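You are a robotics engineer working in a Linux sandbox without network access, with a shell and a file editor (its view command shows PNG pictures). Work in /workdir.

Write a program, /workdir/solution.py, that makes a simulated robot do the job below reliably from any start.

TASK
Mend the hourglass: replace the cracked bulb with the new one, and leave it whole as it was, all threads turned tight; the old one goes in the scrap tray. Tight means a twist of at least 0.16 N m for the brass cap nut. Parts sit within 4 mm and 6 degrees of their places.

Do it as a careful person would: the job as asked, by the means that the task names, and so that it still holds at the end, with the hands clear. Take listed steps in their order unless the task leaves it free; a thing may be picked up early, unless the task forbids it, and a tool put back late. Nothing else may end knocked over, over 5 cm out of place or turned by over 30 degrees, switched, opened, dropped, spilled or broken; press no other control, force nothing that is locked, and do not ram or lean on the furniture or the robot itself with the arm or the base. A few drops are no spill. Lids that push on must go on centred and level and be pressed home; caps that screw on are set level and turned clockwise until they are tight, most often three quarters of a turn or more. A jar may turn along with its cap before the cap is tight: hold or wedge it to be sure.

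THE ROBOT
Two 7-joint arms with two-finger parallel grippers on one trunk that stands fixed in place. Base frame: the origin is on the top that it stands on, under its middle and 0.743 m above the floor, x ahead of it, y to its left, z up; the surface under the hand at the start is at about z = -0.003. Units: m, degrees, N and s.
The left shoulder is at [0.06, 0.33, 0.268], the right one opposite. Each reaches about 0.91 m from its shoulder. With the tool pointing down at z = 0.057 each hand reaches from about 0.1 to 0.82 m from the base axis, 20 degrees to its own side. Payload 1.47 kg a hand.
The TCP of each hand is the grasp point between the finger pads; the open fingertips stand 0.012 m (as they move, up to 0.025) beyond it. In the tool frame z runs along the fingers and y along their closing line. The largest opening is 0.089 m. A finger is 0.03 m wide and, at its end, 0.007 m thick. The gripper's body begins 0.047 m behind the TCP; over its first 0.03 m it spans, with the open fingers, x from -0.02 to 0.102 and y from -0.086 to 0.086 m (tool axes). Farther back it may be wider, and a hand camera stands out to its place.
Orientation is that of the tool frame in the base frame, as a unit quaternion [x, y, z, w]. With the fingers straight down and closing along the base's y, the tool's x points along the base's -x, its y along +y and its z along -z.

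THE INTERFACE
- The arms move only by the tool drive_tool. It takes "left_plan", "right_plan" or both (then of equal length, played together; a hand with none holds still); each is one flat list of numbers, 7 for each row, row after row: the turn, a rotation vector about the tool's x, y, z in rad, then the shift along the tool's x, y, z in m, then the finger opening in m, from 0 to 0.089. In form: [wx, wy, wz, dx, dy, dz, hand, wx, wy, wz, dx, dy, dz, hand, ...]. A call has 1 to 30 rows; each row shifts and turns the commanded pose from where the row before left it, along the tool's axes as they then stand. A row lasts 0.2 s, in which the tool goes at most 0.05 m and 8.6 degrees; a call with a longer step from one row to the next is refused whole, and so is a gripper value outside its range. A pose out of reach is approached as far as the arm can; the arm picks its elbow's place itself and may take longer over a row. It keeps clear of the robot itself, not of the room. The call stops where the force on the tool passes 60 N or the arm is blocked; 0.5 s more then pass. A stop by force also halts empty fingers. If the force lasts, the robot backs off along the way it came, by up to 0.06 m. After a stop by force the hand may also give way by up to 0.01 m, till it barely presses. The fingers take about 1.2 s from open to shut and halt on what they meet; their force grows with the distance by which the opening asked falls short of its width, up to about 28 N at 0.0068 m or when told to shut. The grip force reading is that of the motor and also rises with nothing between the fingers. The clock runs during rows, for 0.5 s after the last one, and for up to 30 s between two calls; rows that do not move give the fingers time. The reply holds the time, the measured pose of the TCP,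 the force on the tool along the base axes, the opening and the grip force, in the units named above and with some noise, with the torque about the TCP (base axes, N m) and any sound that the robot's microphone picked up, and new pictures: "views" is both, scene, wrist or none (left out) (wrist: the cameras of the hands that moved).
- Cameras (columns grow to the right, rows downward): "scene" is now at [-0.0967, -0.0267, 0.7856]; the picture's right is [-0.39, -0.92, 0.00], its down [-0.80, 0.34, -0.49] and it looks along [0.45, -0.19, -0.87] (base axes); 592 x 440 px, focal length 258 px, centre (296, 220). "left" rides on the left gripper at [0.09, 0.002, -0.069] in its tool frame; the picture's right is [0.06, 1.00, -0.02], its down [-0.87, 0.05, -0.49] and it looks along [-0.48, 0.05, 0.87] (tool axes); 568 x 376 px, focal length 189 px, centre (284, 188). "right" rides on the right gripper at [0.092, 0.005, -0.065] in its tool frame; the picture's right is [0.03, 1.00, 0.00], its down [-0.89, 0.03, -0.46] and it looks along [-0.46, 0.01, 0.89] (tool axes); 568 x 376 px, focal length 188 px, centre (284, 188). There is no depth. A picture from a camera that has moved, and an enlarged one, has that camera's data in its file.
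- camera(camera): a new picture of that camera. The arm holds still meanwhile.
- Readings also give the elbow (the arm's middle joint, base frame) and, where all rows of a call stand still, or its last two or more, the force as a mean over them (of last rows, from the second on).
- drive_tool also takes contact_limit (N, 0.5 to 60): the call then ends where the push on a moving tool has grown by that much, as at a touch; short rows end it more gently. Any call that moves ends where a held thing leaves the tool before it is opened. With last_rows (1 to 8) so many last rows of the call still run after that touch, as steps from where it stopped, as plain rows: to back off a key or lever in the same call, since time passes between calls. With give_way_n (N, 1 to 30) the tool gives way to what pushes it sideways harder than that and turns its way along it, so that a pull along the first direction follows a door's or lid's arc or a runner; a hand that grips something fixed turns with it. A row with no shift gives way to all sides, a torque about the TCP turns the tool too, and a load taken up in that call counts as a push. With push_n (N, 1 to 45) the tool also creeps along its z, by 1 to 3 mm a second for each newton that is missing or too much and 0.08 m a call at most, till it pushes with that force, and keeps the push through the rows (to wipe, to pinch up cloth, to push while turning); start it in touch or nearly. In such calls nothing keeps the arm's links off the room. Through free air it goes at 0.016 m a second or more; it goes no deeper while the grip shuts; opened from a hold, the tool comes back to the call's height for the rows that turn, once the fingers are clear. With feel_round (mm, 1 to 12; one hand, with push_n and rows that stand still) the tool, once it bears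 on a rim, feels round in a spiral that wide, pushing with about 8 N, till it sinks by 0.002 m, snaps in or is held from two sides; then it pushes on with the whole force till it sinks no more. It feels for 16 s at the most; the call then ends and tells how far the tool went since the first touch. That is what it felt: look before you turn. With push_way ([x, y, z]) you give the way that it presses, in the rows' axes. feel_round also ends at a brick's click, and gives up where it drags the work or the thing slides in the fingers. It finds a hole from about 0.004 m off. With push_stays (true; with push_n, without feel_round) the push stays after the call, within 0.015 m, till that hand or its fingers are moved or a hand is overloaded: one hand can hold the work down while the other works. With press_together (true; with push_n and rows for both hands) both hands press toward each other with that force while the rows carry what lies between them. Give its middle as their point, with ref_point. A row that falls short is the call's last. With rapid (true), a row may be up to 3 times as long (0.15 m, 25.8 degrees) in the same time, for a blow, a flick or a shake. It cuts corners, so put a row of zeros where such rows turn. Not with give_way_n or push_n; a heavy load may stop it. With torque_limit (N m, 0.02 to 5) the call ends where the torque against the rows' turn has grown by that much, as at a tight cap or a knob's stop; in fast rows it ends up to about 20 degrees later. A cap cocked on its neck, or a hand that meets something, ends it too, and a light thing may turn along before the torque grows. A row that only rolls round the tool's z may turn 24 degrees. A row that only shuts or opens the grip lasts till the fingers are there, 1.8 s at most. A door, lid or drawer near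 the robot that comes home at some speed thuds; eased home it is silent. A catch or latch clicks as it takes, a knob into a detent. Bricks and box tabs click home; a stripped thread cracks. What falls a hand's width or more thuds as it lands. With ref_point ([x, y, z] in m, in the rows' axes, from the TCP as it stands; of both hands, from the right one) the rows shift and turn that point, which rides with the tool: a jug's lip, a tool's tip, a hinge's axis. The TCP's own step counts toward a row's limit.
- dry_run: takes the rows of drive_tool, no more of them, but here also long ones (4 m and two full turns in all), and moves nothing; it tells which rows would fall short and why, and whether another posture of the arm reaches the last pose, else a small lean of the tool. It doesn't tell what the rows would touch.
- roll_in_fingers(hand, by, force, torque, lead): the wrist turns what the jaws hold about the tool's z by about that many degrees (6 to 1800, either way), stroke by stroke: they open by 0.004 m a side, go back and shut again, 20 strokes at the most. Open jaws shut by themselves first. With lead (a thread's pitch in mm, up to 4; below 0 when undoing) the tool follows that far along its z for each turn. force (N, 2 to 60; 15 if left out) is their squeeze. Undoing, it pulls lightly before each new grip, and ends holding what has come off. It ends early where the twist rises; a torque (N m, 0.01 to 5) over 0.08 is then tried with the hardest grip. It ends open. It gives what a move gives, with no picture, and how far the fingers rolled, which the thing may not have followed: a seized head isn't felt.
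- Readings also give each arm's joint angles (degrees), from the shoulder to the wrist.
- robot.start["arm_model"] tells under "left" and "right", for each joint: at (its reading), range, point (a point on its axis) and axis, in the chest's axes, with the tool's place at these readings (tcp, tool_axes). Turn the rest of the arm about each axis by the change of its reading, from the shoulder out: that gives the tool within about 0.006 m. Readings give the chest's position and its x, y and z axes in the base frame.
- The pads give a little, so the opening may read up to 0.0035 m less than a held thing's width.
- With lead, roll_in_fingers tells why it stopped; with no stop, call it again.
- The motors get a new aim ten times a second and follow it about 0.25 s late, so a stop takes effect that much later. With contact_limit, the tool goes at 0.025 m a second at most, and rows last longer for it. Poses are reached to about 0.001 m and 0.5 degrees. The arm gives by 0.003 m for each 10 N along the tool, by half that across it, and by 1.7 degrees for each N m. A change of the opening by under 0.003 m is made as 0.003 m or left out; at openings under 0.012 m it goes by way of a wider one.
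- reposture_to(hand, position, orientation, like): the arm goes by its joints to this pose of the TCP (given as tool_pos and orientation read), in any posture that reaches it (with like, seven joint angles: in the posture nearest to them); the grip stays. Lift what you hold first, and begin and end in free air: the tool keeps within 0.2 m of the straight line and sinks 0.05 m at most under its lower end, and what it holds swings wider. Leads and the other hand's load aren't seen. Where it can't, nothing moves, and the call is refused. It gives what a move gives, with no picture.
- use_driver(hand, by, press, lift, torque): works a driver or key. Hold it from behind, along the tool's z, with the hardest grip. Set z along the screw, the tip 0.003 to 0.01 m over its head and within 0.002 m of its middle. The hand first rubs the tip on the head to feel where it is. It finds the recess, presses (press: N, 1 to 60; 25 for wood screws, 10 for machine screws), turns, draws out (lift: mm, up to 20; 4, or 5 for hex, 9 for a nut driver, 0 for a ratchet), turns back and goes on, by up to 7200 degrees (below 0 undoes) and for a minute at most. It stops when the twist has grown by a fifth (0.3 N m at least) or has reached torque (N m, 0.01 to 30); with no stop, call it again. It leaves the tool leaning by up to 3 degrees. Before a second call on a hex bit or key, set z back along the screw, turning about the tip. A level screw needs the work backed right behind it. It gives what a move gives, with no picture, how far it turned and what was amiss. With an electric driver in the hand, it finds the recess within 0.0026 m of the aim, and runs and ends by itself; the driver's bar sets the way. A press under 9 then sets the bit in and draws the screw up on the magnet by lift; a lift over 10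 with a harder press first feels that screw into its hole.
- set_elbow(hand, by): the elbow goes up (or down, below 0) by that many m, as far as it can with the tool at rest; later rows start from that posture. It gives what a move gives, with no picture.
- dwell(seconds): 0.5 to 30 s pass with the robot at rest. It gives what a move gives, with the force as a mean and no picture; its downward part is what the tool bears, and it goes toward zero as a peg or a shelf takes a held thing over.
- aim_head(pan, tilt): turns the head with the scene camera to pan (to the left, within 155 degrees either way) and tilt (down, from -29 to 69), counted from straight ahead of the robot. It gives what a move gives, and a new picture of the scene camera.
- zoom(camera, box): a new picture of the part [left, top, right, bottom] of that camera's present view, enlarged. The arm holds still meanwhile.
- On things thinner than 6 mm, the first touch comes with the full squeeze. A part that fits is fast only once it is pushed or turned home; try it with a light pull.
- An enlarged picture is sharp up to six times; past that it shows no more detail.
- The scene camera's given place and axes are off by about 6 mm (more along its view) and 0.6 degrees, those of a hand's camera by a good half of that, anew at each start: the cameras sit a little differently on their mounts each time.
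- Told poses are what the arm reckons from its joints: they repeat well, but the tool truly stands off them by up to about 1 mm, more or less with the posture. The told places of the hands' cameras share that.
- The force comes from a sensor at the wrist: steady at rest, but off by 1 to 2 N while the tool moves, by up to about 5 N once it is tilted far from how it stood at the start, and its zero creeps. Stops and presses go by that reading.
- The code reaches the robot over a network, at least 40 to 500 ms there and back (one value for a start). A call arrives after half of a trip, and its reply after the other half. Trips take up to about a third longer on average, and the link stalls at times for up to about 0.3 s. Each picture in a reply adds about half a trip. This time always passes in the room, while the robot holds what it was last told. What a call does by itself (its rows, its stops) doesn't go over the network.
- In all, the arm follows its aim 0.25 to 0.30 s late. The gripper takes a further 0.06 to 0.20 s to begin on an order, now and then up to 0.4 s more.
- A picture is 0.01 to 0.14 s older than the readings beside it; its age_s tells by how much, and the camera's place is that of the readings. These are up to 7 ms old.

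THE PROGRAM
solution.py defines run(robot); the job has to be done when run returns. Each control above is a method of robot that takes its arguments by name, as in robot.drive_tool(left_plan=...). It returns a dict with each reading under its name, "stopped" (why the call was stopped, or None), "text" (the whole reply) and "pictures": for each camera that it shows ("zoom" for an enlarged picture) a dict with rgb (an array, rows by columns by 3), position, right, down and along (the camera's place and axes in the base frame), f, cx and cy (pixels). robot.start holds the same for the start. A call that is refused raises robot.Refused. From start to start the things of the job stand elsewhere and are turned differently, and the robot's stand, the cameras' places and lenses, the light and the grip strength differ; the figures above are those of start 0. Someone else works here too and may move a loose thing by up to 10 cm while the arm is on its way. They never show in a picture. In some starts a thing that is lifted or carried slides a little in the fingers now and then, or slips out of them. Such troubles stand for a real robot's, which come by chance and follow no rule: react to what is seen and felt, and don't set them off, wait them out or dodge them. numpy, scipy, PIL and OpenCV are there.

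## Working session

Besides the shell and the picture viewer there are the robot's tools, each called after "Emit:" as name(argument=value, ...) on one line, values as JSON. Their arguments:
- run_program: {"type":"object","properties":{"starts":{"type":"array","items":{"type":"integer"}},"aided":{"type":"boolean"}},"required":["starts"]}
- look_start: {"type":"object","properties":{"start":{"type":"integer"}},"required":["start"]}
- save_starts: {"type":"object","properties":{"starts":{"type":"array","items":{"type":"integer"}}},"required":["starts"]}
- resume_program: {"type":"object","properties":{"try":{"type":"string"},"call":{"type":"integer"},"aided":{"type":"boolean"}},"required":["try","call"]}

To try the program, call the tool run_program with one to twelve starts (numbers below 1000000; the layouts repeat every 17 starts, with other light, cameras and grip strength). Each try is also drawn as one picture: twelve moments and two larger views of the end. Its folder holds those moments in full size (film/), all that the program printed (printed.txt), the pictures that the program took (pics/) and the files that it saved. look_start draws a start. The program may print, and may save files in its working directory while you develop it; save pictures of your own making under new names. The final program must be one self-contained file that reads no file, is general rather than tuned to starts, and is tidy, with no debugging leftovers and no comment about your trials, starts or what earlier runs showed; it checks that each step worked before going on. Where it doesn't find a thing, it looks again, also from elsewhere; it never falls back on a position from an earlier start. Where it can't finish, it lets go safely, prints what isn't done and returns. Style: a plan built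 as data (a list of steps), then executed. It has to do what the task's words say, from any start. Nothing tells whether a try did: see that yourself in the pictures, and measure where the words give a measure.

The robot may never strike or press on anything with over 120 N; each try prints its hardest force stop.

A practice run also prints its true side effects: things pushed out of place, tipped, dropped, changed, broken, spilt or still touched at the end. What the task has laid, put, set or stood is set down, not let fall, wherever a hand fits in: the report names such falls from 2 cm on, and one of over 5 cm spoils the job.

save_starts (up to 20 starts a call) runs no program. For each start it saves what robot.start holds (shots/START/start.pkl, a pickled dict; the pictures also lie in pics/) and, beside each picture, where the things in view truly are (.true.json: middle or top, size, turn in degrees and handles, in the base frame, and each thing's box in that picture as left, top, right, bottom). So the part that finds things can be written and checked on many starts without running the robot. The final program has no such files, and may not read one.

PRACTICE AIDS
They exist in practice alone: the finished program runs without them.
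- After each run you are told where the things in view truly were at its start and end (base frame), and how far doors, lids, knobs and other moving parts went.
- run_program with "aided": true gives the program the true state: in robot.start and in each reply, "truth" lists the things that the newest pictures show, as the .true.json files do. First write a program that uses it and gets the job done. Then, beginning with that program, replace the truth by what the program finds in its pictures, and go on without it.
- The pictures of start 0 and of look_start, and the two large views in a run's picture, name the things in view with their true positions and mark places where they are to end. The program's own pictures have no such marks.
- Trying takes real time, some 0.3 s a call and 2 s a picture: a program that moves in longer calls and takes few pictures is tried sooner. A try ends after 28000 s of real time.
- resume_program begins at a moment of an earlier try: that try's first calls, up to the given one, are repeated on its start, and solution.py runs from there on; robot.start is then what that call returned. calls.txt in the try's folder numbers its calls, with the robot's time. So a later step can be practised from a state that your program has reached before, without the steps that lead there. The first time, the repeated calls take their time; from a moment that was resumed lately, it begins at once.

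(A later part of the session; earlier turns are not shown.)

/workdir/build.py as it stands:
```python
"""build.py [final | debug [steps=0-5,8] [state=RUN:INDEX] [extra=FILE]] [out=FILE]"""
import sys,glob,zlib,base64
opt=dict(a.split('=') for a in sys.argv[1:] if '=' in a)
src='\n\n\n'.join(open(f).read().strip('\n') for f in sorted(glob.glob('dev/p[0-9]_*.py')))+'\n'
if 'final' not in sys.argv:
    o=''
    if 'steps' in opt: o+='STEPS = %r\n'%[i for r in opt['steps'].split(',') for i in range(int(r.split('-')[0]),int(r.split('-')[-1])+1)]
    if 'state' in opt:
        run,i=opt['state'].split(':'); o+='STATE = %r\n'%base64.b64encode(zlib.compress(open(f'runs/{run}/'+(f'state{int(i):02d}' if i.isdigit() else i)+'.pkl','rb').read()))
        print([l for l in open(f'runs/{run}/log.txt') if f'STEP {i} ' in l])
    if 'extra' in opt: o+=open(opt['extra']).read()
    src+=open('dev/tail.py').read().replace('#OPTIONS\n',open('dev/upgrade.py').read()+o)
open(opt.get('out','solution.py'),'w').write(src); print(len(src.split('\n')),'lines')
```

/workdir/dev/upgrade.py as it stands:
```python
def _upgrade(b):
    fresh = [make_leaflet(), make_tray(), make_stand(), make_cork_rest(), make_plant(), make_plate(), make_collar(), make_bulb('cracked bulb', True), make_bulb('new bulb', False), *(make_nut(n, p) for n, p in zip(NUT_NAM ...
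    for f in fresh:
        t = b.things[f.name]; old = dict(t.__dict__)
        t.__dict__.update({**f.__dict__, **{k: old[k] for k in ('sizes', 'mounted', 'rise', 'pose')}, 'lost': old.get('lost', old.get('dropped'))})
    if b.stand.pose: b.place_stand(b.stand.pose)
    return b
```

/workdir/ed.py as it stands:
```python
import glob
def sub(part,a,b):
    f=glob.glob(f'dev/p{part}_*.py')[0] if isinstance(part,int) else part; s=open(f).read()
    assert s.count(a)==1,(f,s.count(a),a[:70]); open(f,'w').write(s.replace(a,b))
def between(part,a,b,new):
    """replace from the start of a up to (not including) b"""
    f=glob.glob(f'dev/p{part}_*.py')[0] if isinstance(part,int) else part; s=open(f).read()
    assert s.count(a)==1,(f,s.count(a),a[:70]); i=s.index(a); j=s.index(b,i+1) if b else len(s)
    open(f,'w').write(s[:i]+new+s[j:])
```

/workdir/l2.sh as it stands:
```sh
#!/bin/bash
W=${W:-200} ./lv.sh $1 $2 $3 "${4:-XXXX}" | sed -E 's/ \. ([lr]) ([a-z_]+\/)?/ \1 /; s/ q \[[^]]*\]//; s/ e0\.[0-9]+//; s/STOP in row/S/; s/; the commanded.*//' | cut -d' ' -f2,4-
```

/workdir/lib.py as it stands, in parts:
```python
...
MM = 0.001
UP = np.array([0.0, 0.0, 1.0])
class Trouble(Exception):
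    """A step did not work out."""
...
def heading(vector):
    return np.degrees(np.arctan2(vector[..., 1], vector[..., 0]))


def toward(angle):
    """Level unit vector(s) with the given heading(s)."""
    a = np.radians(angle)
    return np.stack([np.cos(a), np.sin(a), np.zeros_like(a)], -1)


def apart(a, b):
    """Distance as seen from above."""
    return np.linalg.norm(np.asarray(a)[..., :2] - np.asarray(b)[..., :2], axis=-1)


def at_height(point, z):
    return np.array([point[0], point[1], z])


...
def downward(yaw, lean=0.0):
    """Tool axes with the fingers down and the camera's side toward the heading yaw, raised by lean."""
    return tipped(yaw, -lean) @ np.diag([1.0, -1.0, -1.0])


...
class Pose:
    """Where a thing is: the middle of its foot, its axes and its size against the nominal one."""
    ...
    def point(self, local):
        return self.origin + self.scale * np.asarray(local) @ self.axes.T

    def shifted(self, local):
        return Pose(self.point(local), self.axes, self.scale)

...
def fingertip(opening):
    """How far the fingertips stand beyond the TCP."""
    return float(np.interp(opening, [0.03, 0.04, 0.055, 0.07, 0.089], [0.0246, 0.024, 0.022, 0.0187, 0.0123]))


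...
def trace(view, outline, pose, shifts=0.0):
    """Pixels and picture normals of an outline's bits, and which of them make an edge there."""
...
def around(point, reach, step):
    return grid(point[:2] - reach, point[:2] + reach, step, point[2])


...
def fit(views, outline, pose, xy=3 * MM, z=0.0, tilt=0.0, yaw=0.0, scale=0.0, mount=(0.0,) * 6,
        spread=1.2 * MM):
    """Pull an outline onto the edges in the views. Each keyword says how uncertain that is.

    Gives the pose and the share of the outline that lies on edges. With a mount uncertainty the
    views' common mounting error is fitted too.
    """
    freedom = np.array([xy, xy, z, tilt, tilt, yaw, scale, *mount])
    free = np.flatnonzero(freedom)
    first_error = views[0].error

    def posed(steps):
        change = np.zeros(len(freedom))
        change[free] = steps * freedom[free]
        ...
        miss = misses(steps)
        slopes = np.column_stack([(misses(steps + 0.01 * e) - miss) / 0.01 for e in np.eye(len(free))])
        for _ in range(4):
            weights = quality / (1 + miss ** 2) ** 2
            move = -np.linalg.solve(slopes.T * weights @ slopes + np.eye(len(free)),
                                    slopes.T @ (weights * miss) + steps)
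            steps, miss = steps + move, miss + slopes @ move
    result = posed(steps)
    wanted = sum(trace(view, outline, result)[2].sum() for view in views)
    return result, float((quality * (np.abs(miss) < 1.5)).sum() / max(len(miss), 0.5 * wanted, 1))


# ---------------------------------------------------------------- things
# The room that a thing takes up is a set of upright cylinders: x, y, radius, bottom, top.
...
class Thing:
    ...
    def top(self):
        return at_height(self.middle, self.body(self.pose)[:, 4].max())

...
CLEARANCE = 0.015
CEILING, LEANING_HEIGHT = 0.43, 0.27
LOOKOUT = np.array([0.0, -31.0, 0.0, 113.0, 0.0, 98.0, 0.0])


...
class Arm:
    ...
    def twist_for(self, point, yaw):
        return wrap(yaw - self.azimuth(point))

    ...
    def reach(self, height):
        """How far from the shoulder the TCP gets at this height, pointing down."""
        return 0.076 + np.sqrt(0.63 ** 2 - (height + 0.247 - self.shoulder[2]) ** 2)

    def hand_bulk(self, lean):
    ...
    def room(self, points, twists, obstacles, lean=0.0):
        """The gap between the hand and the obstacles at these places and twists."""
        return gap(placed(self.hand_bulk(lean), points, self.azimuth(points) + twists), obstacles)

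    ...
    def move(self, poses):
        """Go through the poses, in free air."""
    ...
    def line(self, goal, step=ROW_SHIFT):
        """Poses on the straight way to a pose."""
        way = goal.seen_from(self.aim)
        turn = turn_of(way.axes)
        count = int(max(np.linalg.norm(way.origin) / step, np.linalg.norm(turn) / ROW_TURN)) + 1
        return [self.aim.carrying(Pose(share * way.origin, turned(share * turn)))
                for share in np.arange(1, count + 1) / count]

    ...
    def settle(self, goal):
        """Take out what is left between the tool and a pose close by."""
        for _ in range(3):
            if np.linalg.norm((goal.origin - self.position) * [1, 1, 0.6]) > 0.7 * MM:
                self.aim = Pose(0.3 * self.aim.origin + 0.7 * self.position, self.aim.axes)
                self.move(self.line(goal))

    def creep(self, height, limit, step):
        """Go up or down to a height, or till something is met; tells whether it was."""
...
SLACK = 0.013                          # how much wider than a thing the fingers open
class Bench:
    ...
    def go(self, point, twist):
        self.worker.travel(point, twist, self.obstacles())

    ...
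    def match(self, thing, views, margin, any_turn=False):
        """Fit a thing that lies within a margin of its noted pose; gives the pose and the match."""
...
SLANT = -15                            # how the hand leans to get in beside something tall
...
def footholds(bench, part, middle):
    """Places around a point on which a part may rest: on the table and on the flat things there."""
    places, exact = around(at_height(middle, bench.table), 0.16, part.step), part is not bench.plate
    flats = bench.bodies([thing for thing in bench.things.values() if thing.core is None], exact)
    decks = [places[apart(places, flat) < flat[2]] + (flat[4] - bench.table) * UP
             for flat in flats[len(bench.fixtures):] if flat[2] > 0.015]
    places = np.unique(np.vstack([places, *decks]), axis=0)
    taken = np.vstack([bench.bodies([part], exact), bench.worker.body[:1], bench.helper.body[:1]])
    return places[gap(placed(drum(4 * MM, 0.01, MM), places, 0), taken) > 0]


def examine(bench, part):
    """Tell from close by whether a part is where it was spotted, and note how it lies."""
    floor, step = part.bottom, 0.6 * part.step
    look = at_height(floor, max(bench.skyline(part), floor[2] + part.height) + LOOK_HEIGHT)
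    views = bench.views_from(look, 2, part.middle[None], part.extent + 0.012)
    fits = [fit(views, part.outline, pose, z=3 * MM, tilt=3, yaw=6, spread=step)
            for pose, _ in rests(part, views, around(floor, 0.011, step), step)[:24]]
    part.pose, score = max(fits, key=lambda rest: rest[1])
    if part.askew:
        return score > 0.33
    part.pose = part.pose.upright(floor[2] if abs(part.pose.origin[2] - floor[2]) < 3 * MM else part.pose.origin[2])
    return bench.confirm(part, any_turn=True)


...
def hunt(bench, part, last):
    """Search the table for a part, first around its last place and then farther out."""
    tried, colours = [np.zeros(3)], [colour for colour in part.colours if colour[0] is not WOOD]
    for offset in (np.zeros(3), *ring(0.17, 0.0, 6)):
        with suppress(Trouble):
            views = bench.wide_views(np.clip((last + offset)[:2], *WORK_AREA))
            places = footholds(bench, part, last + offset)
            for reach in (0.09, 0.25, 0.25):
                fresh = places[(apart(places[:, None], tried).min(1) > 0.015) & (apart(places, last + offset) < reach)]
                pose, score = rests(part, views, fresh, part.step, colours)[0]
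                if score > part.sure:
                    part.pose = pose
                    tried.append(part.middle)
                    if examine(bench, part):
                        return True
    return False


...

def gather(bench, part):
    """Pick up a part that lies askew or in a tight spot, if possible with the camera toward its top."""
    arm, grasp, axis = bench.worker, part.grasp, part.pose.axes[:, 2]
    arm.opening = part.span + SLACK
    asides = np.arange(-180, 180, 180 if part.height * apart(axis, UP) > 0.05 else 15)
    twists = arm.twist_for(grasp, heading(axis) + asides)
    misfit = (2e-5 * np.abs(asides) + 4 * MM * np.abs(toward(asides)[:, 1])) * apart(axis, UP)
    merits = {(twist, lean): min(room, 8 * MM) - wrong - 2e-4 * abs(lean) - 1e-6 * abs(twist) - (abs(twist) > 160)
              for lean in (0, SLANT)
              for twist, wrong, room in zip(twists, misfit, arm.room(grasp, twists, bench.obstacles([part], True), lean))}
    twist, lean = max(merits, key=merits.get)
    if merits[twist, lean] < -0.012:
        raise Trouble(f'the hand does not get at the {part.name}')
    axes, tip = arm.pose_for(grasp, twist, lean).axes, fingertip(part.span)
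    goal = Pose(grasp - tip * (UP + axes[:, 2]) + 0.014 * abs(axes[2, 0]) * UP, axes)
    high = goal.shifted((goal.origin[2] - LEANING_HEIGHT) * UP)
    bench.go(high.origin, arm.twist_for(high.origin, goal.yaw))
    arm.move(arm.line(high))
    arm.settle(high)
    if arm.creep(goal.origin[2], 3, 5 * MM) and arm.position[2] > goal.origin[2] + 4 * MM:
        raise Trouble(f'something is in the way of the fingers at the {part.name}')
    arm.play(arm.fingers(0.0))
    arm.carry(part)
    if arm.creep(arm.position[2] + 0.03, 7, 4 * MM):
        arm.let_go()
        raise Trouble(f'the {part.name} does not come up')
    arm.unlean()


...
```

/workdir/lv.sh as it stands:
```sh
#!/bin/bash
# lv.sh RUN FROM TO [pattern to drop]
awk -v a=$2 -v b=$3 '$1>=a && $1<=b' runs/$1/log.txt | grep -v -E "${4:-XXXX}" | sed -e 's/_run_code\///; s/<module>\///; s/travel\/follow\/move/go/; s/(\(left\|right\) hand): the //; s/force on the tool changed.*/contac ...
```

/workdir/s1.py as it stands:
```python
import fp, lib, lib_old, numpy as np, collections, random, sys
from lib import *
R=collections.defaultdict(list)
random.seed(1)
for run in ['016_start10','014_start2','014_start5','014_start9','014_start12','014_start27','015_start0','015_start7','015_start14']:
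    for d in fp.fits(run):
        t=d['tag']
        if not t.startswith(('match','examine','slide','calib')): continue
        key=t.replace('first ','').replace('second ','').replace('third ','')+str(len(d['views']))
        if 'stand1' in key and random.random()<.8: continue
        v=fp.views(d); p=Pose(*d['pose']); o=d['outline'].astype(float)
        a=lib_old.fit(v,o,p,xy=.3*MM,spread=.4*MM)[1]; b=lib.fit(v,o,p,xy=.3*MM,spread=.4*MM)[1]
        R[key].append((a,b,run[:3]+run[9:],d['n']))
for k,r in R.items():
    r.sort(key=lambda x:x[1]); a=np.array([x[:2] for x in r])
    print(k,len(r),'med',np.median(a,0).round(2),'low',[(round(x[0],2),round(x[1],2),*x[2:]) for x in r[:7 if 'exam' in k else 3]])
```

```bash
cd /workdir && python - <<'E'
from ed import *
sub(3,"""    wanted = sum(trace(view, outline, result)[2].sum() for view in views)
    return result, float((quality * (np.abs(miss) < 1.5)).sum() / max(len(miss), 0.5 * wanted, 1))""",
"""    wanted = sum(trace(view, outline, result)[2].sum() for view in views)
    ways = np.concatenate([heading(match[2]) % 180 // 30 + 6 * i for i, match in enumerate(matches)]).astype(int)
    weights = 1 / np.maximum(np.bincount(ways)[ways], 3)
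    share = weights @ (quality * (np.abs(miss) < 1.5)) / max(weights.sum(), 1)
    return result, float(share * min(1, 2 * len(miss) / max(wanted, 1)))""")
sub(3,"""    Gives the pose and the share of the outline that lies on edges. With a mount uncertainty the
    views' common mounting error is fitted too.""","""    Gives the pose and the share of the outline that lies on edges, with all directions counting
    alike. With a mount uncertainty the views' common mounting error is fitted too.""")
E
python build.py final out=lib.py; python s1.py; python d7.py nut | cut -c1-120
```

```text
1924 lines
examine2 7 med [0.36 0.17] low [(0.07, 0.07, '01610', 98), (0.36, 0.14, '01610', 118), (0.49, 0.16, '01610', 156), (0.56, 0.17, '01610', 136), (0.51, 0.17, '01610', 84), (0.3, 0.26, '01610', 102), (0.28, 0.28, '01610', 108)]
match stand1 19 med [0.49 0.49] low [(0.33, 0.33, '0150', 22), (0.34, 0.34, '01514', 22), (0.38, 0.39, '01514', 137)]
calibrate stand4 8 med [0.62 0.62] low [(0.58, 0.58, '0157', 22), (0.59, 0.59, '01514', 22), (0.61, 0.6, '0142', 22)]
match stand2 119 med [0.55 0.55] low [(0.48, 0.48, '01514', 192), (0.48, 0.48, '01514', 221), (0.48, 0.48, '0157', 208)]
match new bulb2 18 med [0.83 0.83] low [(0.76, 0.76, '0157', 265), (0.79, 0.78, '01412', 236), (0.8, 0.8, '01514', 250)]
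match cork collar2 10 med [0.82 0.82] low [(0.79, 0.79, '0145', 327), (0.81, 0.8, '01412', 248), (0.8, 0.81, '0149', 319)]
match top plate2 11 med [0.63 0.63] low [(0.59, 0.59, '01412', 289), (0.61, 0.61, '01412', 272), (0.61, 0.61, '0149', 346)]
match cap nut2 31 med [0.52 0.52] low [(0.06, 0.06, '0145', 450), (0.44, 0.44, '01427', 341), (0.47, 0.47, '01412', 417)]
match cork collar1 3 med [0.84 0.84] low [(0.73, 0.74, '0157', 211), (0.84, 0.84, '01514', 196), (0.92, 0.91, '0150', 211)]
match cracked bulb1 3 med [0.82 0.82] low [(0.82, 0.82, '01514', 223), (0.82, 0.82, '0157', 237), (0.93, 0.93, '0150', 240)]
match new bulb1 3 med [0.89 0.89] low [(0.82, 0.82, '0157', 268), (0.89, 0.89, '0150', 270), (0.91, 0.9, '01514', 253)]
0 fir t86 d0.05| 0.53 t0 e1|0.27 t90 e113|close 0.50/0.47 #0 t2 e1.7 1+1s
0 sec t0 d0.01| 0.54 t0 e3|0.24 t90 e158|close 0.58/0.41 #0 t0 e0.7 1+1s
0 thi t0 d0.01| 0.51 t0 e1|0.20 t90 e127|close 0.64/0.38 #0 t1 e0.4 1+1s
1 fir t0 d0.00| 0.47 t0 e3|0.28 t90 e136|close 0.54/0.40 #0 t1 e0.9 1+1s
1 sec t136 d0.01| 0.60 t0 e1|0.42 t90 e162|close 0.62/0.42 #0 t135 e0.6 1+1s
1 thi t136 d0.11| 0.48 t137 e1|0.37 t90 e153|close 0.72/0.60 #0 t136 e1.0 1+1s
2 sec t90 d0.08| 0.48 t0 e4|0.23 t90 e98|close 0.60/0.54 #0 t88 e1.6 1+1s
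2 thi t0 d0.00| 0.50 t0 e3|0.26 t90 e115|close 0.64/0.45 #0 t0 e0.7 1+1s
3 fir t0 d0.05| 0.48 t0 e2|0.26 t137 e90|close 0.68/0.47 #0 t1 e0.6 1+1s
3 sec t136 d0.05| 0.46 t0 e1|0.36 t137 e235|close 0.58/0.44 #0 t135 e0.8 1+1s
5 fir t180 d0.05| 0.64 t0 e1|0.42 t90 e172|close 0.73/0.60 #0 t177 e0.6 3+1s
5 sec t90 d0.10| 0.48 t90 e193|0.44 t90 e212 3+0s
5 thi t90 d0.04| 0.51 t0 e5|0.51 t90 e155|close 0.63/0.43 #0 t90 e0.4 3+1s
7 fir t0 d0.05| 0.39 t0 e3|0.24 t90 e137|close 0.50/0.41 #0 t0 e0.4 3+1s
7 sec t0 d0.00| 0.54 t0 e1|0.30 t137 e227|close 0.51/0.38 #0 t0 e0.3 1+1s
7 thi t0 d0.01| 0.53 t0 e2|0.23 t90 e220|close 0.55/0.38 #0 t1 e0.6 2+1s
10 fir t90 d0.17| 0.49 t137 e2|0.27 t90 e301|close 0.52/0.47 #0 t90 e0.3 3+1s
10 sec t137 d0.00| 0.46 t0 e3|0.23 t137 e178|close 0.64/0.45 #0 t135 e0.8 2+1s
10 thi t90 d0.02| 0.43 t0 e3|0.26 t90 e172|close 0.55/0.45 #0 t89 e1.0 2+1s
11 fir t136 d0.02| 0.53 t0 e4|0.18 t90 e180|close 0.57/0.44 #0 t136 e0.9 1+1s
11 sec t0 d0.00| 0.49 t0 e4|0.21 t90 e216|close 0.51/0.35 #0 t2 e0.5 1+1s
12 fir t0 d0.26| 0.25 t90 e152|0.24 t90 e93 1+0s
12 thi t180 d0.03| 0.66 t0 e1|0.27 t90 e161|close 0.65/0.48 #0 t177 e0.4 1+1s
14 fir t0 d0.06| 0.48 t0 e1|0.15 t90 e97|close 0.50/0.42 #0 t1 e0.6 1+1s
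14 sec t137 d0.05| 0.45 t0 e4|0.13 t90 e147|close 0.53/0.52 #1 t4 e2.0 1+1s
14 thi t0 d0.02| 0.51 t0 e1|0.19 t0 e127|close 0.57/0.40 #0 t1 e0.4 1+1s
15 fir t90 d0.04| 0.54 t0 e2|0.19 t90 e237|close 0.43/0.41 #1 t90 e1.6 2+1s
15 thi t137 d0.04| 0.60 t0 e2|0.33 t137 e240|close 0.62/0.41 #0 t135 e0.9 1+1s
```

```bash
cd /workdir && python - <<'E'
from ed import *
sub(7,"        return score > 0.33\n","        return score > 0.36\n")
sub(7,"for reach in (0.09, 0.25, 0.25):","for reach, least in ((0.09, 2 * part.sure), *[(0.3, part.sure)] * 3):")
sub(7,"                if score > part.sure:","                if score > least:")
sub(7,"around(at_height(middle, bench.table), 0.16, part.step)","around(at_height(middle, bench.table), 0.18, part.step)")
between(7,"def gather(","    if arm.creep(goal.origin[2], 3, 5 * MM)",'''def approaches(bench, part):
    """Ways for the hand to come down on a part: how good each is, its top and its end."""
    arm, grasp, axis = bench.worker, part.grasp, part.pose.axes[:, 2]
    obstacles, slope = bench.obstacles([part], exact=True), apart(axis, UP)
    for aside, lean in product(range(-180, 180, 180 if part.height * slope > 0.05 else 15), (0, SLANT)):
        axes = downward(heading(axis) + aside, lean)
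        goal = Pose(grasp - fingertip(part.span) * (UP + axes[:, 2]) + 0.014 * abs(axes[2, 0]) * UP, axes)
        high = goal.shifted((goal.origin[2] - LEANING_HEIGHT) * UP)
        points = np.linspace(high.origin, goal.origin, 12)
        twists = arm.twist_for(points, goal.yaw)
        misfit = (2e-5 * abs(aside) + 4 * MM * abs(toward(aside)[1])) * slope + 2e-4 * abs(lean) + 1e-6 * abs(twists[0])
        if np.abs(twists).max() < 160 and arm.reaches(high):
            yield min(arm.room(points, twists, obstacles, lean).min(), 8 * MM) - misfit, high, goal


def gather(bench, part):
    """Pick up a part that lies askew or in a tight spot, if possible with the camera toward its top."""
    arm = bench.worker
    arm.opening = part.span + SLACK
    merit, high, goal = max(approaches(bench, part), key=lambda way: way[0], default=(-1, None, None))
    if merit < -0.012:
        raise Trouble(f'the hand does not get at the {part.name}')
    bench.go(high.origin, arm.twist_for(high.origin, goal.yaw))
    arm.move(arm.line(high))
    arm.settle(high)
''')
sub(5,'''        return 0.076 + np.sqrt(0.63 ** 2 - (height + 0.247 - self.shoulder[2]) ** 2)
''','''        return 0.076 + np.sqrt(0.63 ** 2 - (height + HAND_LENGTH - self.shoulder[2]) ** 2)

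    def reaches(self, pose):
        wrist = pose.point(-HAND_LENGTH * UP)
        return apart(wrist, self.shoulder) < self.reach(wrist[2] - HAND_LENGTH)
''')
sub(5,"CEILING, LEANING_HEIGHT = 0.43, 0.27\n","CEILING, LEANING_HEIGHT = 0.43, 0.27\nHAND_LENGTH = 0.247                    # from the wrist to the TCP\n")
E
grep -n "twist_room(" dev/p*.py | cut -c1-170
```

```text
dev/p6_bench.py:44:    def twist_room(self, point, besides=()):
dev/p6_bench.py:49:        room = self.twist_room(point, besides)
dev/p6_bench.py:101:        rooms = np.array([np.median(self.twist_room(place)) for place in places])
dev/p6_bench.py:230:            twist = self.frame_twist() if framed else self.best_twist(self.twist_room(thing.grasp, besides))
dev/p6_bench.py:264:        twist = self.best_twist(self.twist_room(origin + arm.held.origin[2] * UP, besides))
dev/p6_bench.py:290:        self.go(point + 0.045 * UP, self.best_twist(self.twist_room(point + 0.045 * UP), arm.twist))
dev/p7_fallen.py:87:    return part.mounted or not part.askew and bench.twist_room(part.grasp, [part]).max() > 4 * MM
dev/p8_steps.py:114:        room = np.minimum(bench.twist_room(plate.grasp, bench.hourglass),
dev/p8_steps.py:415:        room = np.minimum(bench.twist_room(part.grasp, [part]),
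```

```bash
cd /workdir && cat > m1.sh <<'E'
python build.py final out=lib.py && python multi.py "$@"
E
chmod +x m1.sh; ./m1.sh 015_start10:drop76:r 015_start11:drop82:r 015_start5:drop103:r 015_start3:drop254:r 015_start3:drop226:r
```

```text
1935 lines
2071 lines
015_start10 call 76 150.2
015_start11 call 82 163.8
015_start5 call 103 204.2
015_start3 call 254 595.5
015_start3 call 226 536.6
```

Emit:
resume_program(try="015_start10", call=76, aided=true)

```text
start 10: the program ran to its end; ended at 231 s after 41 calls; force stops 0; side effects: none; picture: runs/017_start10/film.png
truly, at the start (base frame, m): hourglass stand middle [0.321, -0.139, 0.09], turned -66.0 degrees; new bulb middle [0.258, 0.085, 0.068], turned 100.0 degrees; walnut top plate middle [0.321, -0.139, 0.182], turned -66.0 degrees; brass cap nut middle [0.371, -0.117, 0.187], turned -66.0 degrees; brass cap nut middle [0.276, -0.107, 0.187], turned -66.0 degrees; brass cap nut middle [0.315, -0.194, 0.187], turned -66.0 degrees; cracked bulb middle [0.321, -0.139, 0.089], turned -66.0 degrees; scrap top [0.297, 0.377, 0.0], turned -80.0 degrees; leaflet middle [0.519, 0.193, 0.133], turned -90.0 degrees; cork rest middle [0.31, 0.176, 0.004], turned -116.0 degrees
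truly, at the end (base frame, m): hourglass stand middle [0.322, -0.139, 0.09], turned -65.0 degrees; new bulb middle [0.258, 0.085, 0.068], turned 100.0 degrees; walnut top plate middle [0.322, -0.139, 0.182], turned -65.0 degrees; brass cap nut middle [0.143, -0.088, 0.005], turned 139.0 degrees; brass cap nut middle [0.276, -0.107, 0.187], turned -65.0 degrees; brass cap nut middle [0.317, -0.194, 0.187], turned -65.0 degrees; cracked bulb middle [0.322, -0.139, 0.089], turned -65.0 degrees; scrap top [0.297, 0.377, 0.0], turned -80.0 degrees; cork rest middle [0.31, 0.176, 0.004], turned -116.0 degrees; aloe plant middle [0.636, -0.33, 0.143], turned -91.0 degrees
The hourglass is mended.
```

Emit:
resume_program(try="015_start3", call=254, aided=true)

```text
start 3: the program ran to its end; ended at 804 s after 80 calls; force stops 0; side effects: hg old was dropped, not set down; hg plate was dropped, not set down; picture: runs/018_start3/film.png
truly, at the start (base frame, m): hourglass stand middle [0.332, -0.125, 0.089], turned -64.0 degrees; new bulb middle [0.234, 0.064, 0.066], turned -127.0 degrees; walnut top plate middle [0.332, -0.125, 0.182], turned -64.0 degrees; brass cap nut middle [0.383, -0.1, 0.187], turned -64.0 degrees; brass cap nut middle [0.286, -0.093, 0.187], turned -64.0 degrees; brass cap nut middle [0.328, -0.181, 0.187], turned -64.0 degrees; cracked bulb middle [0.332, -0.125, 0.088], turned -64.0 degrees; scrap top [0.269, 0.446, -0.003], turned -91.0 degrees; aloe plant middle [0.628, -0.289, 0.141], turned -91.0 degrees; leaflet middle [0.578, 0.214, 0.117], turned -94.0 degrees
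truly, at the end (base frame, m): hourglass stand middle [0.331, -0.123, 0.089], turned -64.0 degrees; new bulb middle [0.449, 0.58, 0.066], turned 55.0 degrees; cork collar middle [0.356, -0.014, -0.001], turned 27.0 degrees; walnut top plate middle [0.123, -0.122, 0.01], turned -15.0 degrees; brass cap nut middle [0.373, 0.012, 0.002], turned -63.0 degrees; brass cap nut middle [0.412, 0.086, 0.002], turned 18.0 degrees; brass cap nut middle [-0.024, 0.152, 0.002], turned -136.0 degrees; cracked bulb middle [0.468, 0.446, 0.02], turned -32.0 degrees; scrap top [0.269, 0.446, -0.003], turned -91.0 degrees; scrap tray middle [0.269, 0.446, 0.01], turned -91.0 degrees; aloe plant middle [0.628, -0.289, 0.141], turned -91.0 degrees; leaflet middle [0.578, 0.214, 0.117], turned -94.0 degrees; cork rest middle [0.253, 0.259, 0.002], turned -71.0 degrees
The hourglass is mended.
```

```bash
cd /workdir && ./l2.sh 017_start10 0 200 ' [lr] (views_from|wide_views)/go' | sed -E 's/ yaw [-0-9.]+//' | cut -c1-130; echo; ./l2.sh 018_start3 0 400 ' [lr] (views_from|wide_views)/go' | sed -E 's/ yaw [-0-9.]+//; s/ T [-0-9.]+//' | cut -c1-130
```

```text
77 l go 3 [.2923 .0476 .295 ] tw96 F [.3,-.6,0.1] T .01 w .0883
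79 l go 11 [ .2442 -.1368 .2956] tw-7 F [.1,-.5,0.3] T .01 w .0883
80 sight first cap nut .14 [.2759 .0144 .0056] t90
80 sight first cap nut .45 [ .0653 -.1265 .0056] t90
81 l go 14 [ .0738 -.1267 .0913] tw-88 F [.2,0.0,-.4] T .02 w .0883
83 l go 22 [ .0741 -.1272 .0914] tw88 F [-.1,-.2,-.4] T .01 w .0883
84 examine first cap nut True .55 [ .0713 -.1238 -.0062] t89 h59 err [.3 .2 .8] tilt 90
85 l go 9 [ .0731 -.1207 .2715] tw147 F [.2,-.5,-.2] T .01 w .034
86 l gather/move 1 [ .0731 -.1207 .2716] tw147 F [.1,-.5,-.3] T .01 w .034
87 l settle/move 1 [ .0743 -.1207 .2705] tw147 F [.3,-.2,0.0] T .01 w .034
88 l settle/move 1 [ .0732 -.1207 .2691] tw147 F [.2,-.1,-.1] T .01 w .034
89 l gather/creep 30 [ .0728 -.1206 .1197] tw147 F [.2,-.2,0.0] T .01 w .034
90 l gather/creep 20 [ .0721 -.1205 .0201] tw147 F [.2,0.0,0.8] T .02 w .0345 S 20 contact
91 l gather/creep 1 [ .0722 -.1207 .0201] tw147 F [.1,-.1,0.5] T .02 w .0345
92 l retrieve/gather 2 [ .0723 -.1209 .0207] tw147 F [.4,-.7,1.9] T .0 w .0205
93 inhand grip first cap nut err [.7 .5 .8] tilt 90 toolyaw 59
94 l gather/creep 8 [ .073 -.1206 .0506] tw147 F [.0,0.0,-.4] T .01 w .0205
95 l go 19 [ .1506 -.0853 .2694] tw-71 F [.4,-.4,-.2] T .01 w .0205
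96 dry every row is in reach
97 l lay_down/move 7 [ .1505 -.0852 .2697] tw-71 F [.4,0.0,-1.1] T -.01 w .0205
98 l lay_down/move 12 [ .15 -.0854 .0454] tw-71 F [.6,0.1,-.3] T -.01 w .0205
99 l lay_down/creep 27 [ .1495 -.0852 .0233] tw-71 F [.5,-.2,0.0] T -.04 w .0205 S 17 contact
100 l lay_down/creep 12 [ .1496 -.085 .0233] tw-71 F [.8,0.2,-.1] T -.05 w .0205 S 2 contact
101 inhand laid first cap nut err [-.6 -.4 .2] tilt 39 toolyaw -149
102 l _lg/let_go 2 [ .1483 -.085 .0236] tw-71 F [.1,0.0,-.3] T .0 w .0336
103 l lay_down/creep 11 [ .1485 -.0853 .0732] tw-71 F [.5,-.1,-.5] T -.03 w .0336
104 l unlean/move 10 [ .1493 -.0859 .27 ] tw-71 F [.6,0.1,-.1] T .0 w .0336
105 l unlean/move 7 [ .1492 -.0864 .2699] tw-71 F [.3,-.4,0.0] T .02 w .0336
106 l go 8 [ .2229 -.1661 .2952] tw27 F [-.1,-.2,-.1] T .02 w .0881
108 l go 10 [.1722 .0181 .2956] tw145 F [.2,-.6,-.4] T .02 w .0881
109 sight first cap nut .45 [ .1451 -.0876 -.0048] t0
110 l go 11 [ .1444 -.0886 .0882] tw96 F [-.2,-.2,-.1] T .01 w .0881
112 l go 15 [ .1447 -.0883 .0877] tw-88 F [.3,0.2,-.5] T .01 w .0881
114 l go 2 [ .1431 -.0885 .088 ] tw-88 F [.2,-.1,-.1] T .01 w .0881
116 l go 15 [ .143 -.0886 .0879] tw96 F [.5,-.5,0.0] T .01 w .0881
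117 fit match first cap nut .55 [ .1435 -.0878 -.005 ] y0.5 t0.0 s1.065 moved [-.4 -.3 -.2] err [ .5 .2 -1. ] tilt 0
117 examine first cap nut True .52 [ .1435 -.0878 -.0048] t1 h-162 err [ .5 .2 -.8] tilt 0
117 END real 81

255 l go 5 [ .3316 -.1224 .2596] tw88 F [.5,-.8,0.1] w .0883
257 l go 10 [ .332 -.1227 .2596] tw-96 F [.4,-.8,0.0] w .0883
258 fit match new bulb .18 [ .335 -.1086 .0179] y26.2 t0.0 s1.079 moved [ 4. 14.4 2.2] err [-115. 96.4 24.9] tilt 90
259 l go 6 [ .3027 -.2285 .293 ] tw-38 F [.5,-.7,-.1] w .0883
261 l go 10 [ .4377 -.0937 .2935] tw63 F [.4,-.5,0.1] w .0883
262 sight new bulb .28 [ .4128 -.252 .0211] t90
263 l straighten/reposture 0 [ .4373 -.0932 .2924] tw63 F [.7,-.6,0.0] w .0883
264 l go 6 [ .3901 -.183 .2433] tw104 F [.5,-.9,0.6] w .0883
266 l go 10 [ .3904 -.1829 .2432] tw-80 F [.7,-.8,0.0] w .0883
267 examine new bulb False .17 [ .3867 -.1801 -.0061] t90 h-70 err [-63.3 24.9 .9] tilt 90
267 sight new bulb .40 [ .3851 -.2376 .0211] t90
268 l follow/move 1 [ .3894 -.183 .2751] tw-80 F [1.1,-.9,0.4] w .0883
269 l straighten/reposture 0 [ .39 -.1827 .2749] tw-80 F [.7,-.7,0.1] w .0883
270 l go 6 [ .4476 -.2008 .2632] tw-120 F [.6,-.9,0.6] w .0883
272 l go 4 [ .4475 -.2011 .2628] tw-152 F [.7,-.9,0.3] w .0883
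273 examine new bulb True .64 [ .4504 -.2037 -.0073] t89 h24 err [ .4 1.3 -.3] tilt 90
274 l go 4 [ .4291 -.2129 .2618] tw-100 F [.6,-.8,0.2] w .0685
275 l gather/move 2 [ .4287 -.2131 .2622] tw-100 F [.4,-.6,0.2] w .0685
276 l gather/creep 30 [ .4647 -.1967 .1167] tw-103 F [.5,-.5,0.2] w .0685
277 l gather/creep 17 [ .484 -.1879 .0347] tw-105 F [.4,-.6,0.3] w .0685
278 l retrieve/gather 2 [ .4843 -.1877 .0351] tw-105 F [.2,-.4,0.7] w .0563
279 inhand grip new bulb err [ .1 2.1 -.3] tilt 90 toolyaw -156
280 l gather/creep 8 [ .4772 -.1909 .0631] tw-104 F [.6,-.5,-.7] w .0563
281 l unlean/move 11 [ .4278 -.2139 .2683] tw-100 F [.3,-.2,-1.2] w .0563
282 l unlean/move 2 [ .4277 -.2136 .2689] tw-100 F [.5,-1.2,-.7] w .0563
283 l go 24 [.2003 .0194 .2696] tw107 F [.7,-.8,-.5] w .0563
284 dry every row is in reach
285 l lay_down/move 1 [.2003 .0193 .2693] tw106 F [.7,-.8,-.8] w .0563
286 l lay_down/move 11 [.1995 .0196 .0587] tw107 F [.5,-.7,-.4] w .0563
287 l lay_down/creep 27 [.2 .019 .0358] tw106 F [.6,-.8,0.7] w .0563 S 18 contact
288 l lay_down/creep 11 [.1999 .0192 .0358] tw106 F [.7,-.6,0.7] w .0563 S 3 contact
289 inhand laid new bulb err [-.9 -1. 6.7] tilt 105 toolyaw 41
290 l _lg/let_go 2 [.2 .019 .0358] tw106 F [.7,-.8,0.3] w .0688
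291 l lay_down/creep 11 [.1994 .0191 .0861] tw107 F [.7,-.8,0.1] w .0688
292 l follow/move 5 [.1991 .0199 .25 ] tw107 F [.8,-.9,0.4] w .0688
293 l go 8 [.3898 .1214 .2923] tw47 F [.9,-.9,-.1] w .088
295 l go 10 [ .2553 -.0161 .2932] tw-45 F [.8,-.7,0.3] w .088
296 sight new bulb .29 [.2958 .0844 .0211] t90
297 l go 7 [.2359 .0427 .2031] tw-88 F [.8,-.7,0.5] w .088
299 l go 10 [.2363 .0422 .2027] tw88 F [.6,-.4,0.4] w .088
300 examine new bulb True .50 [ .2326 .0472 -.0065] t90 h-140 err [-.4 .2 .5] tilt 90
301 l go 11 [.1994 .0189 .2697] tw-75 F [.8,-.9,0.3] w .0678
302 l gather/move 1 [.1993 .0189 .2694] tw-74 F [.8,-.8,0.4] w .0678
303 l settle/move 1 [.1993 .0197 .2706] tw-75 F [.6,-.9,0.2] w .0678
304 l gather/creep 30 [.2002 .0206 .1232] tw-75 F [.7,-.7,0.2] w .0678
305 l gather/creep 18 [.2 .0207 .0351] tw-75 F [.7,-.9,0.8] w .0678
306 l retrieve/gather 2 [.1999 .0209 .0351] tw-75 F [-.2,-.5,2.4] w .056
307 inhand grip new bulb err [-.8 -.4 .5] tilt 90 toolyaw -140
308 l gather/creep 9 [.1993 .0209 .0676] tw-75 F [.7,-.7,-.8] w .056
309 l go 30 [.4333 .2081 .2735] tw-73 F [.6,-.8,-.7] w .056
310 l go 27 [.4268 .5935 .2751] tw-71 F [.7,-.6,-.7] w .056
311 dry every row is in reach
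312 l lay_down/move 12 [.4295 .5926 .2698] tw153 F [.9,-.4,0.9] w .056
313 l lay_down/move 7 [.4297 .5931 .1324] tw127 F [1.0,-.5,0.7] w .056
314 l lay_down/creep 27 [.4293 .5934 .11 ] tw126 F [1.0,-.3,1.7] w .056 S 18 contact
315 l lay_down/creep 12 [.4293 .5934 .11 ] tw126 F [.9,-.4,2.0] w .056 S 3 contact
316 inhand laid new bulb err [-3.9 2.9 3.3] tilt 4 toolyaw 162
317 l _lg/let_go 2 [.4293 .5934 .1099] tw126 F [.9,-.3,1.6] w .0688
318 l lay_down/creep 10 [.4293 .5935 .1596] tw126 F [.9,-.4,1.3] w .0688
319 l unlean/move 6 [.4285 .5938 .2697] tw126 F [1.0,-.6,1.5] w .0688
320 l unlean/move 12 [.4281 .5941 .2695] tw-72 F [.3,-1.2,0.5] w .0688
321 l follow/move 1 [.4279 .5942 .2751] tw-72 F [.6,-.7,0.1] w .0688
322 l straighten/reposture 0 [.428 .5937 .275 ] tw-72 F [.7,-.7,0.4] w .0688
323 l go 5 [.5355 .5315 .2931] tw-53 F [.5,-1.0,0.1] w .0877
325 l go 10 [.4397 .696 .2928] tw46 F [.7,-.7,0.2] w .0877
326 sight new bulb .31 [ .4461 .5799 -.007 ] t0
327 l go 6 [.4459 .5805 .2136] tw88 F [.5,-.9,0.4] w .0877
329 l go 10 [.446 .5803 .2133] tw-96 F [.8,-.8,0.2] w .0877
331 l go 2 [.4483 .5801 .2135] tw-88 F [.7,-.8,0.4] w .0877
333 l go 10 [.4489 .5804 .2142] tw88 F [.6,-.8,0.3] w .0877
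334 fit match new bulb .87 [ .4487 .58 -.0059] y1.1 t0.0 s1.079 moved [ .4 -. 1.1] err [-.3 . 1.1] tilt 0
334 examine new bulb True .57 [ .4487 .58 -.007 ] t0 h-17 err [-.3 . . ] tilt 0
334 END real 850
```

Emit:
resume_program(try="015_start11", call=82, aided=true)

```text
start 11: the program ran to its end; ended at 296 s after 69 calls; force stops 0; side effects: none; picture: runs/019_start11/film.png
truly, at the start (base frame, m): hourglass stand middle [0.359, -0.049, 0.089], turned -79.0 degrees; new bulb middle [0.4, 0.176, 0.068], turned 154.0 degrees; walnut top plate middle [0.359, -0.049, 0.178], turned -79.0 degrees; brass cap nut middle [0.412, -0.039, 0.183], turned -79.0 degrees; brass cap nut middle [0.324, -0.009, 0.183], turned -79.0 degrees; brass cap nut middle [0.342, -0.1, 0.183], turned -79.0 degrees; cracked bulb middle [0.359, -0.049, 0.088], turned -79.0 degrees; scrap top [0.301, 0.346, 0.002], turned -75.0 degrees; cork rest middle [0.301, 0.167, 0.006], turned -92.0 degrees; leaflet middle [0.559, 0.285, 0.125], turned -88.0 degrees; scrap tray middle [0.301, 0.346, 0.014], turned -75.0 degrees
truly, at the end (base frame, m): hourglass stand middle [0.358, -0.049, 0.089], turned -79.0 degrees; new bulb middle [0.4, 0.176, 0.068], turned 154.0 degrees; walnut top plate middle [0.359, -0.05, 0.178], turned -79.0 degrees; brass cap nut middle [0.218, 0.079, 0.007], turned -21.0 degrees; brass cap nut middle [0.323, -0.009, 0.183], turned -79.0 degrees; brass cap nut middle [0.341, -0.1, 0.183], turned -79.0 degrees; cracked bulb middle [0.358, -0.049, 0.088], turned -79.0 degrees; scrap top [0.301, 0.346, 0.002], turned -75.0 degrees; cork rest middle [0.301, 0.167, 0.006], turned -92.0 degrees; scrap tray middle [0.301, 0.346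, 0.014], turned -75.0 degrees; leaflet middle [0.559, 0.285, 0.125], turned -88.0 degrees
The hourglass is mended.
```

Emit:
resume_program(try="015_start5", call=103, aided=true)

```text
start 5: the program ran to its end; ended at 469 s after 128 calls; force stops 0; side effects: none; picture: runs/020_start5/film.png
truly, at the start (base frame, m): hourglass stand middle [0.227, -0.201, 0.083], turned -92.0 degrees; new bulb middle [0.264, -0.041, 0.062], turned -114.0 degrees; walnut top plate middle [0.227, -0.201, 0.17], turned -92.0 degrees; brass cap nut middle [0.279, -0.202, 0.174], turned -92.0 degrees; brass cap nut middle [0.202, -0.155, 0.174], turned -92.0 degrees; brass cap nut middle [0.199, -0.245, 0.174], turned -92.0 degrees; cracked bulb middle [0.227, -0.201, 0.082], turned -92.0 degrees; scrap top [0.314, 0.29, -0.003], turned -109.0 degrees; leaflet middle [0.6, 0.013, 0.125], turned -93.0 degrees; cork rest middle [0.319, 0.092, 0.001], turned -102.0 degrees
truly, at the end (base frame, m): hourglass stand middle [0.268, -0.191, 0.083], turned -91.0 degrees; new bulb middle [0.264, -0.041, 0.062], turned -114.0 degrees; walnut top plate middle [0.268, -0.191, 0.17], turned -91.0 degrees; brass cap nut middle [0.379, -0.026, 0.002], turned -101.0 degrees; brass cap nut middle [0.243, -0.145, 0.174], turned -91.0 degrees; brass cap nut middle [0.24, -0.235, 0.174], turned -91.0 degrees; cracked bulb middle [0.268, -0.191, 0.082], turned -91.0 degrees; scrap top [0.314, 0.29, -0.003], turned -109.0 degrees; cork rest middle [0.319, 0.092, 0.001], turned -102.0 degrees; leaflet middle [0.6, 0.013, 0.125], turned -93.0 degrees; scrap tray middle [0.314, 0.29, 0.009], turned -109.0 degrees; aloe plant middle [0.599, -0.476, 0.141], turned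 -97.0 degrees
The hourglass is mended.
```

Emit:
resume_program(try="015_start3", call=226, aided=true)

```text
start 3: the program ran to its end; ended at 709 s after 78 calls; force stops 0; side effects: hg nut0 was dropped, not set down; picture: runs/021_start3/film.png
truly, at the start (base frame, m): hourglass stand middle [0.332, -0.125, 0.089], turned -64.0 degrees; new bulb middle [0.234, 0.064, 0.066], turned -127.0 degrees; walnut top plate middle [0.332, -0.125, 0.182], turned -64.0 degrees; brass cap nut middle [0.383, -0.1, 0.187], turned -64.0 degrees; brass cap nut middle [0.286, -0.093, 0.187], turned -64.0 degrees; brass cap nut middle [0.328, -0.181, 0.187], turned -64.0 degrees; cracked bulb middle [0.332, -0.125, 0.088], turned -64.0 degrees; scrap top [0.269, 0.446, -0.003], turned -91.0 degrees; aloe plant middle [0.628, -0.289, 0.141], turned -91.0 degrees; leaflet middle [0.578, 0.214, 0.117], turned -94.0 degrees
truly, at the end (base frame, m): hourglass stand middle [0.331, -0.123, 0.089], turned -64.0 degrees; new bulb middle [0.234, 0.064, 0.066], turned -127.0 degrees; cork collar middle [0.356, -0.014, -0.001], turned 27.0 degrees; walnut top plate middle [0.123, -0.122, 0.01], turned -15.0 degrees; brass cap nut middle [0.373, 0.012, 0.002], turned -63.0 degrees; brass cap nut middle [0.412, 0.086, 0.002], turned 18.0 degrees; brass cap nut middle [-0.024, 0.152, 0.002], turned -136.0 degrees; cracked bulb middle [0.267, 0.451, 0.071], turned -57.0 degrees; scrap top [0.269, 0.446, -0.003], turned -91.0 degrees; scrap tray middle [0.269, 0.446, 0.01], turned -91.0 degrees; cork rest middle [0.253, 0.259, 0.002], turned -71.0 degrees; aloe plant middle [0.628, -0.289, 0.141], turned -91.0 degrees; leaflet middle [0.578, 0.214,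 0.117], turned -94.0 degrees
T247 the hand does not get the cracked bulb over the scrap tray
The hourglass is mended.
```

```bash
cd /workdir && cat > l3.sh <<'E'
#!/bin/bash
# events only
./l2.sh $1 ${2:-0} ${3:-9999} "${4:- \. [lr] }" | sed -E 's/ yaw [-0-9.]+//; s/ T [-0-9.]+//; s/ toolyaw.*//; s/ cap nut/ nut/; s/ s[01]?\.[0-9]+//' | cut -c1-${C:-130}
E
chmod +x l3.sh; for r in 019_start11 020_start5 021_start3; do echo == $r; ./l3.sh $r; done
```

```text
== 019_start11
86 sight first nut .52 [ .2032 .092 -.002 ] t0
90 examine first nut True .56 [ .1998 .0888 -.0025] t136 h-132 err [-.2 .8 5.5] tilt 136
98 inhand grip first nut err [-.2 .8 5.5] tilt 137
101 dry every row is in reach
106 inhand laid first nut err [-.4 -.3 2. ] tilt 86
114 sight first nut .56 [ .2159 .0773 -.002 ] t0
118 examine first nut True .60 [ .2137 .0726 -.0036] t89 h-126 err [-.3 -.4 1.4] tilt 90
125 inhand grip first nut err [ .2 -. 1.4] tilt 90
128 dry every row is in reach
133 inhand laid first nut err [-1. -1.1 .4] tilt 40
141 sight first nut .54 [ .2183 .0791 -.002 ] t0
151 fit match first nut .49 [ .218 .0788 -.0018] y0.1 t0.0 moved [-. .1 .2] err [ . -.2 .2] tilt 0
151 examine first nut True .51 [ .218 .0788 -.002 ] t0 h102 err [ . -.2 -. ] tilt 0
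151 END real 370
== 020_start5
107 sight first nut .68 [ .3613 -.1075 -.007 ] t0
112 examine first nut True .66 [ .3613 -.1079 -.006 ] t180 h71 err [.3 .1 1. ] tilt 180
119 inhand grip first nut err [ .4 -.4 1. ] tilt 180
122 dry every row is in reach
127 inhand laid first nut err [-.4 . 5.7] tilt 130
137 sight first nut .68 [ .3838 -.0386 -.007 ] t0
141 examine first nut True .63 [ .3833 -.0414 -.007 ] t179 h119 err [ .3 -.4 -. ] tilt 180
147 inhand grip first nut err [-.1 -.6 -. ] tilt 180
150 dry every row is in reach
155 inhand laid first nut err [-.3 -.4 4.7] tilt 130
163 sight first nut .61 [ .3819 -.0292 -.007 ] t0
167 examine first nut True .62 [ .3827 -.0316 -.0076] t135 h-104 err [ .7 -.6 4.4] tilt 136
173 inhand grip first nut err [-.3 .4 4.4] tilt 136
176 dry every row is in reach
181 inhand laid first nut err [ .5 -.7 1.5] tilt 86
189 sight first nut .60 [ .3796 -.0285 -.007 ] t0
193 examine first nut True .53 [ .3797 -.0311 -.0083] t88 h-82 err [ .7 -.1 .7] tilt 90
201 inhand grip first nut err [ .1 -.2 .7] tilt 90
204 dry every row is in reach
209 inhand laid first nut err [-.2 -1.3 1. ] tilt 40
219 sight first nut .46 [ .3822 -.0252 -.007 ] t0
231 fit match first nut .61 [ .3794 -.0265 -.0073] y-.4 t0.0 moved [-. . -.3] err [ .4 -.5 -.3] tilt 0
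231 examine first nut True .58 [ .3794 -.0265 -.007 ] t1 h43 err [ .4 -.5 . ] tilt 0
231 END real 565
== 021_start3
230 spot scrap tray .67 [ .264 .448 -.007] err [-5. 2. .] tilt 0
234 sight cracked bulb .07 [ .4359 .4138 -.0033] t12
234 sight cracked bulb .56 [.4272 .3873 .0211] t90
238 examine cracked bulb True .48 [ .4677 .4475 -.0073] t90 h57 err [-.3 1.5 7.7] tilt 90
246 inhand grip cracked bulb err [.7 .6 7.7] tilt 90
247 TROUBLE the hand does not get the cracked bulb over the scrap tray
250 dry every row is in reach
255 inhand laid cracked bulb err [-2.1 1.7 2.1] tilt 2
263 spot scrap tray .68 [ .266 .45 -.007] err [-3. 4. .] tilt 0
267 sight cracked bulb .25 [ .4839 .5337 -.007 ] t0
275 fit match cracked bulb .86 [ .4871 .5359 -.006 ] y-.2 t0.0 moved [ .3 -.5 1. ] err [ .1 -.1 1. ] tilt 0
275 examine cracked bulb True .53 [ .4871 .5359 -.007 ] t0 h-41 err [ .1 -.1 . ] tilt 0
280 fit match cracked bulb .90 [ .4864 .5356 -.007 ] y-.2 t0.0 moved [-.7 -.4 . ] err [-.6 -.4 . ] tilt 0
286 inhand grip cracked bulb err [-.8 -.4 . ] tilt 0
292 lowered .2
293 inhand down cracked bulb err [-.7 -.1 .4] tilt 0
300 spot scrap tray .28 [ .268 .404 -.007] err [ -1. -42. .] tilt 0
304 fit match cracked bulb .88 [ .2666 .4509 -.0017] y4.5 t0.0 moved [.3 . 1.1] err [-.4 -.1 1.3] tilt 0
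304 END real 779
```

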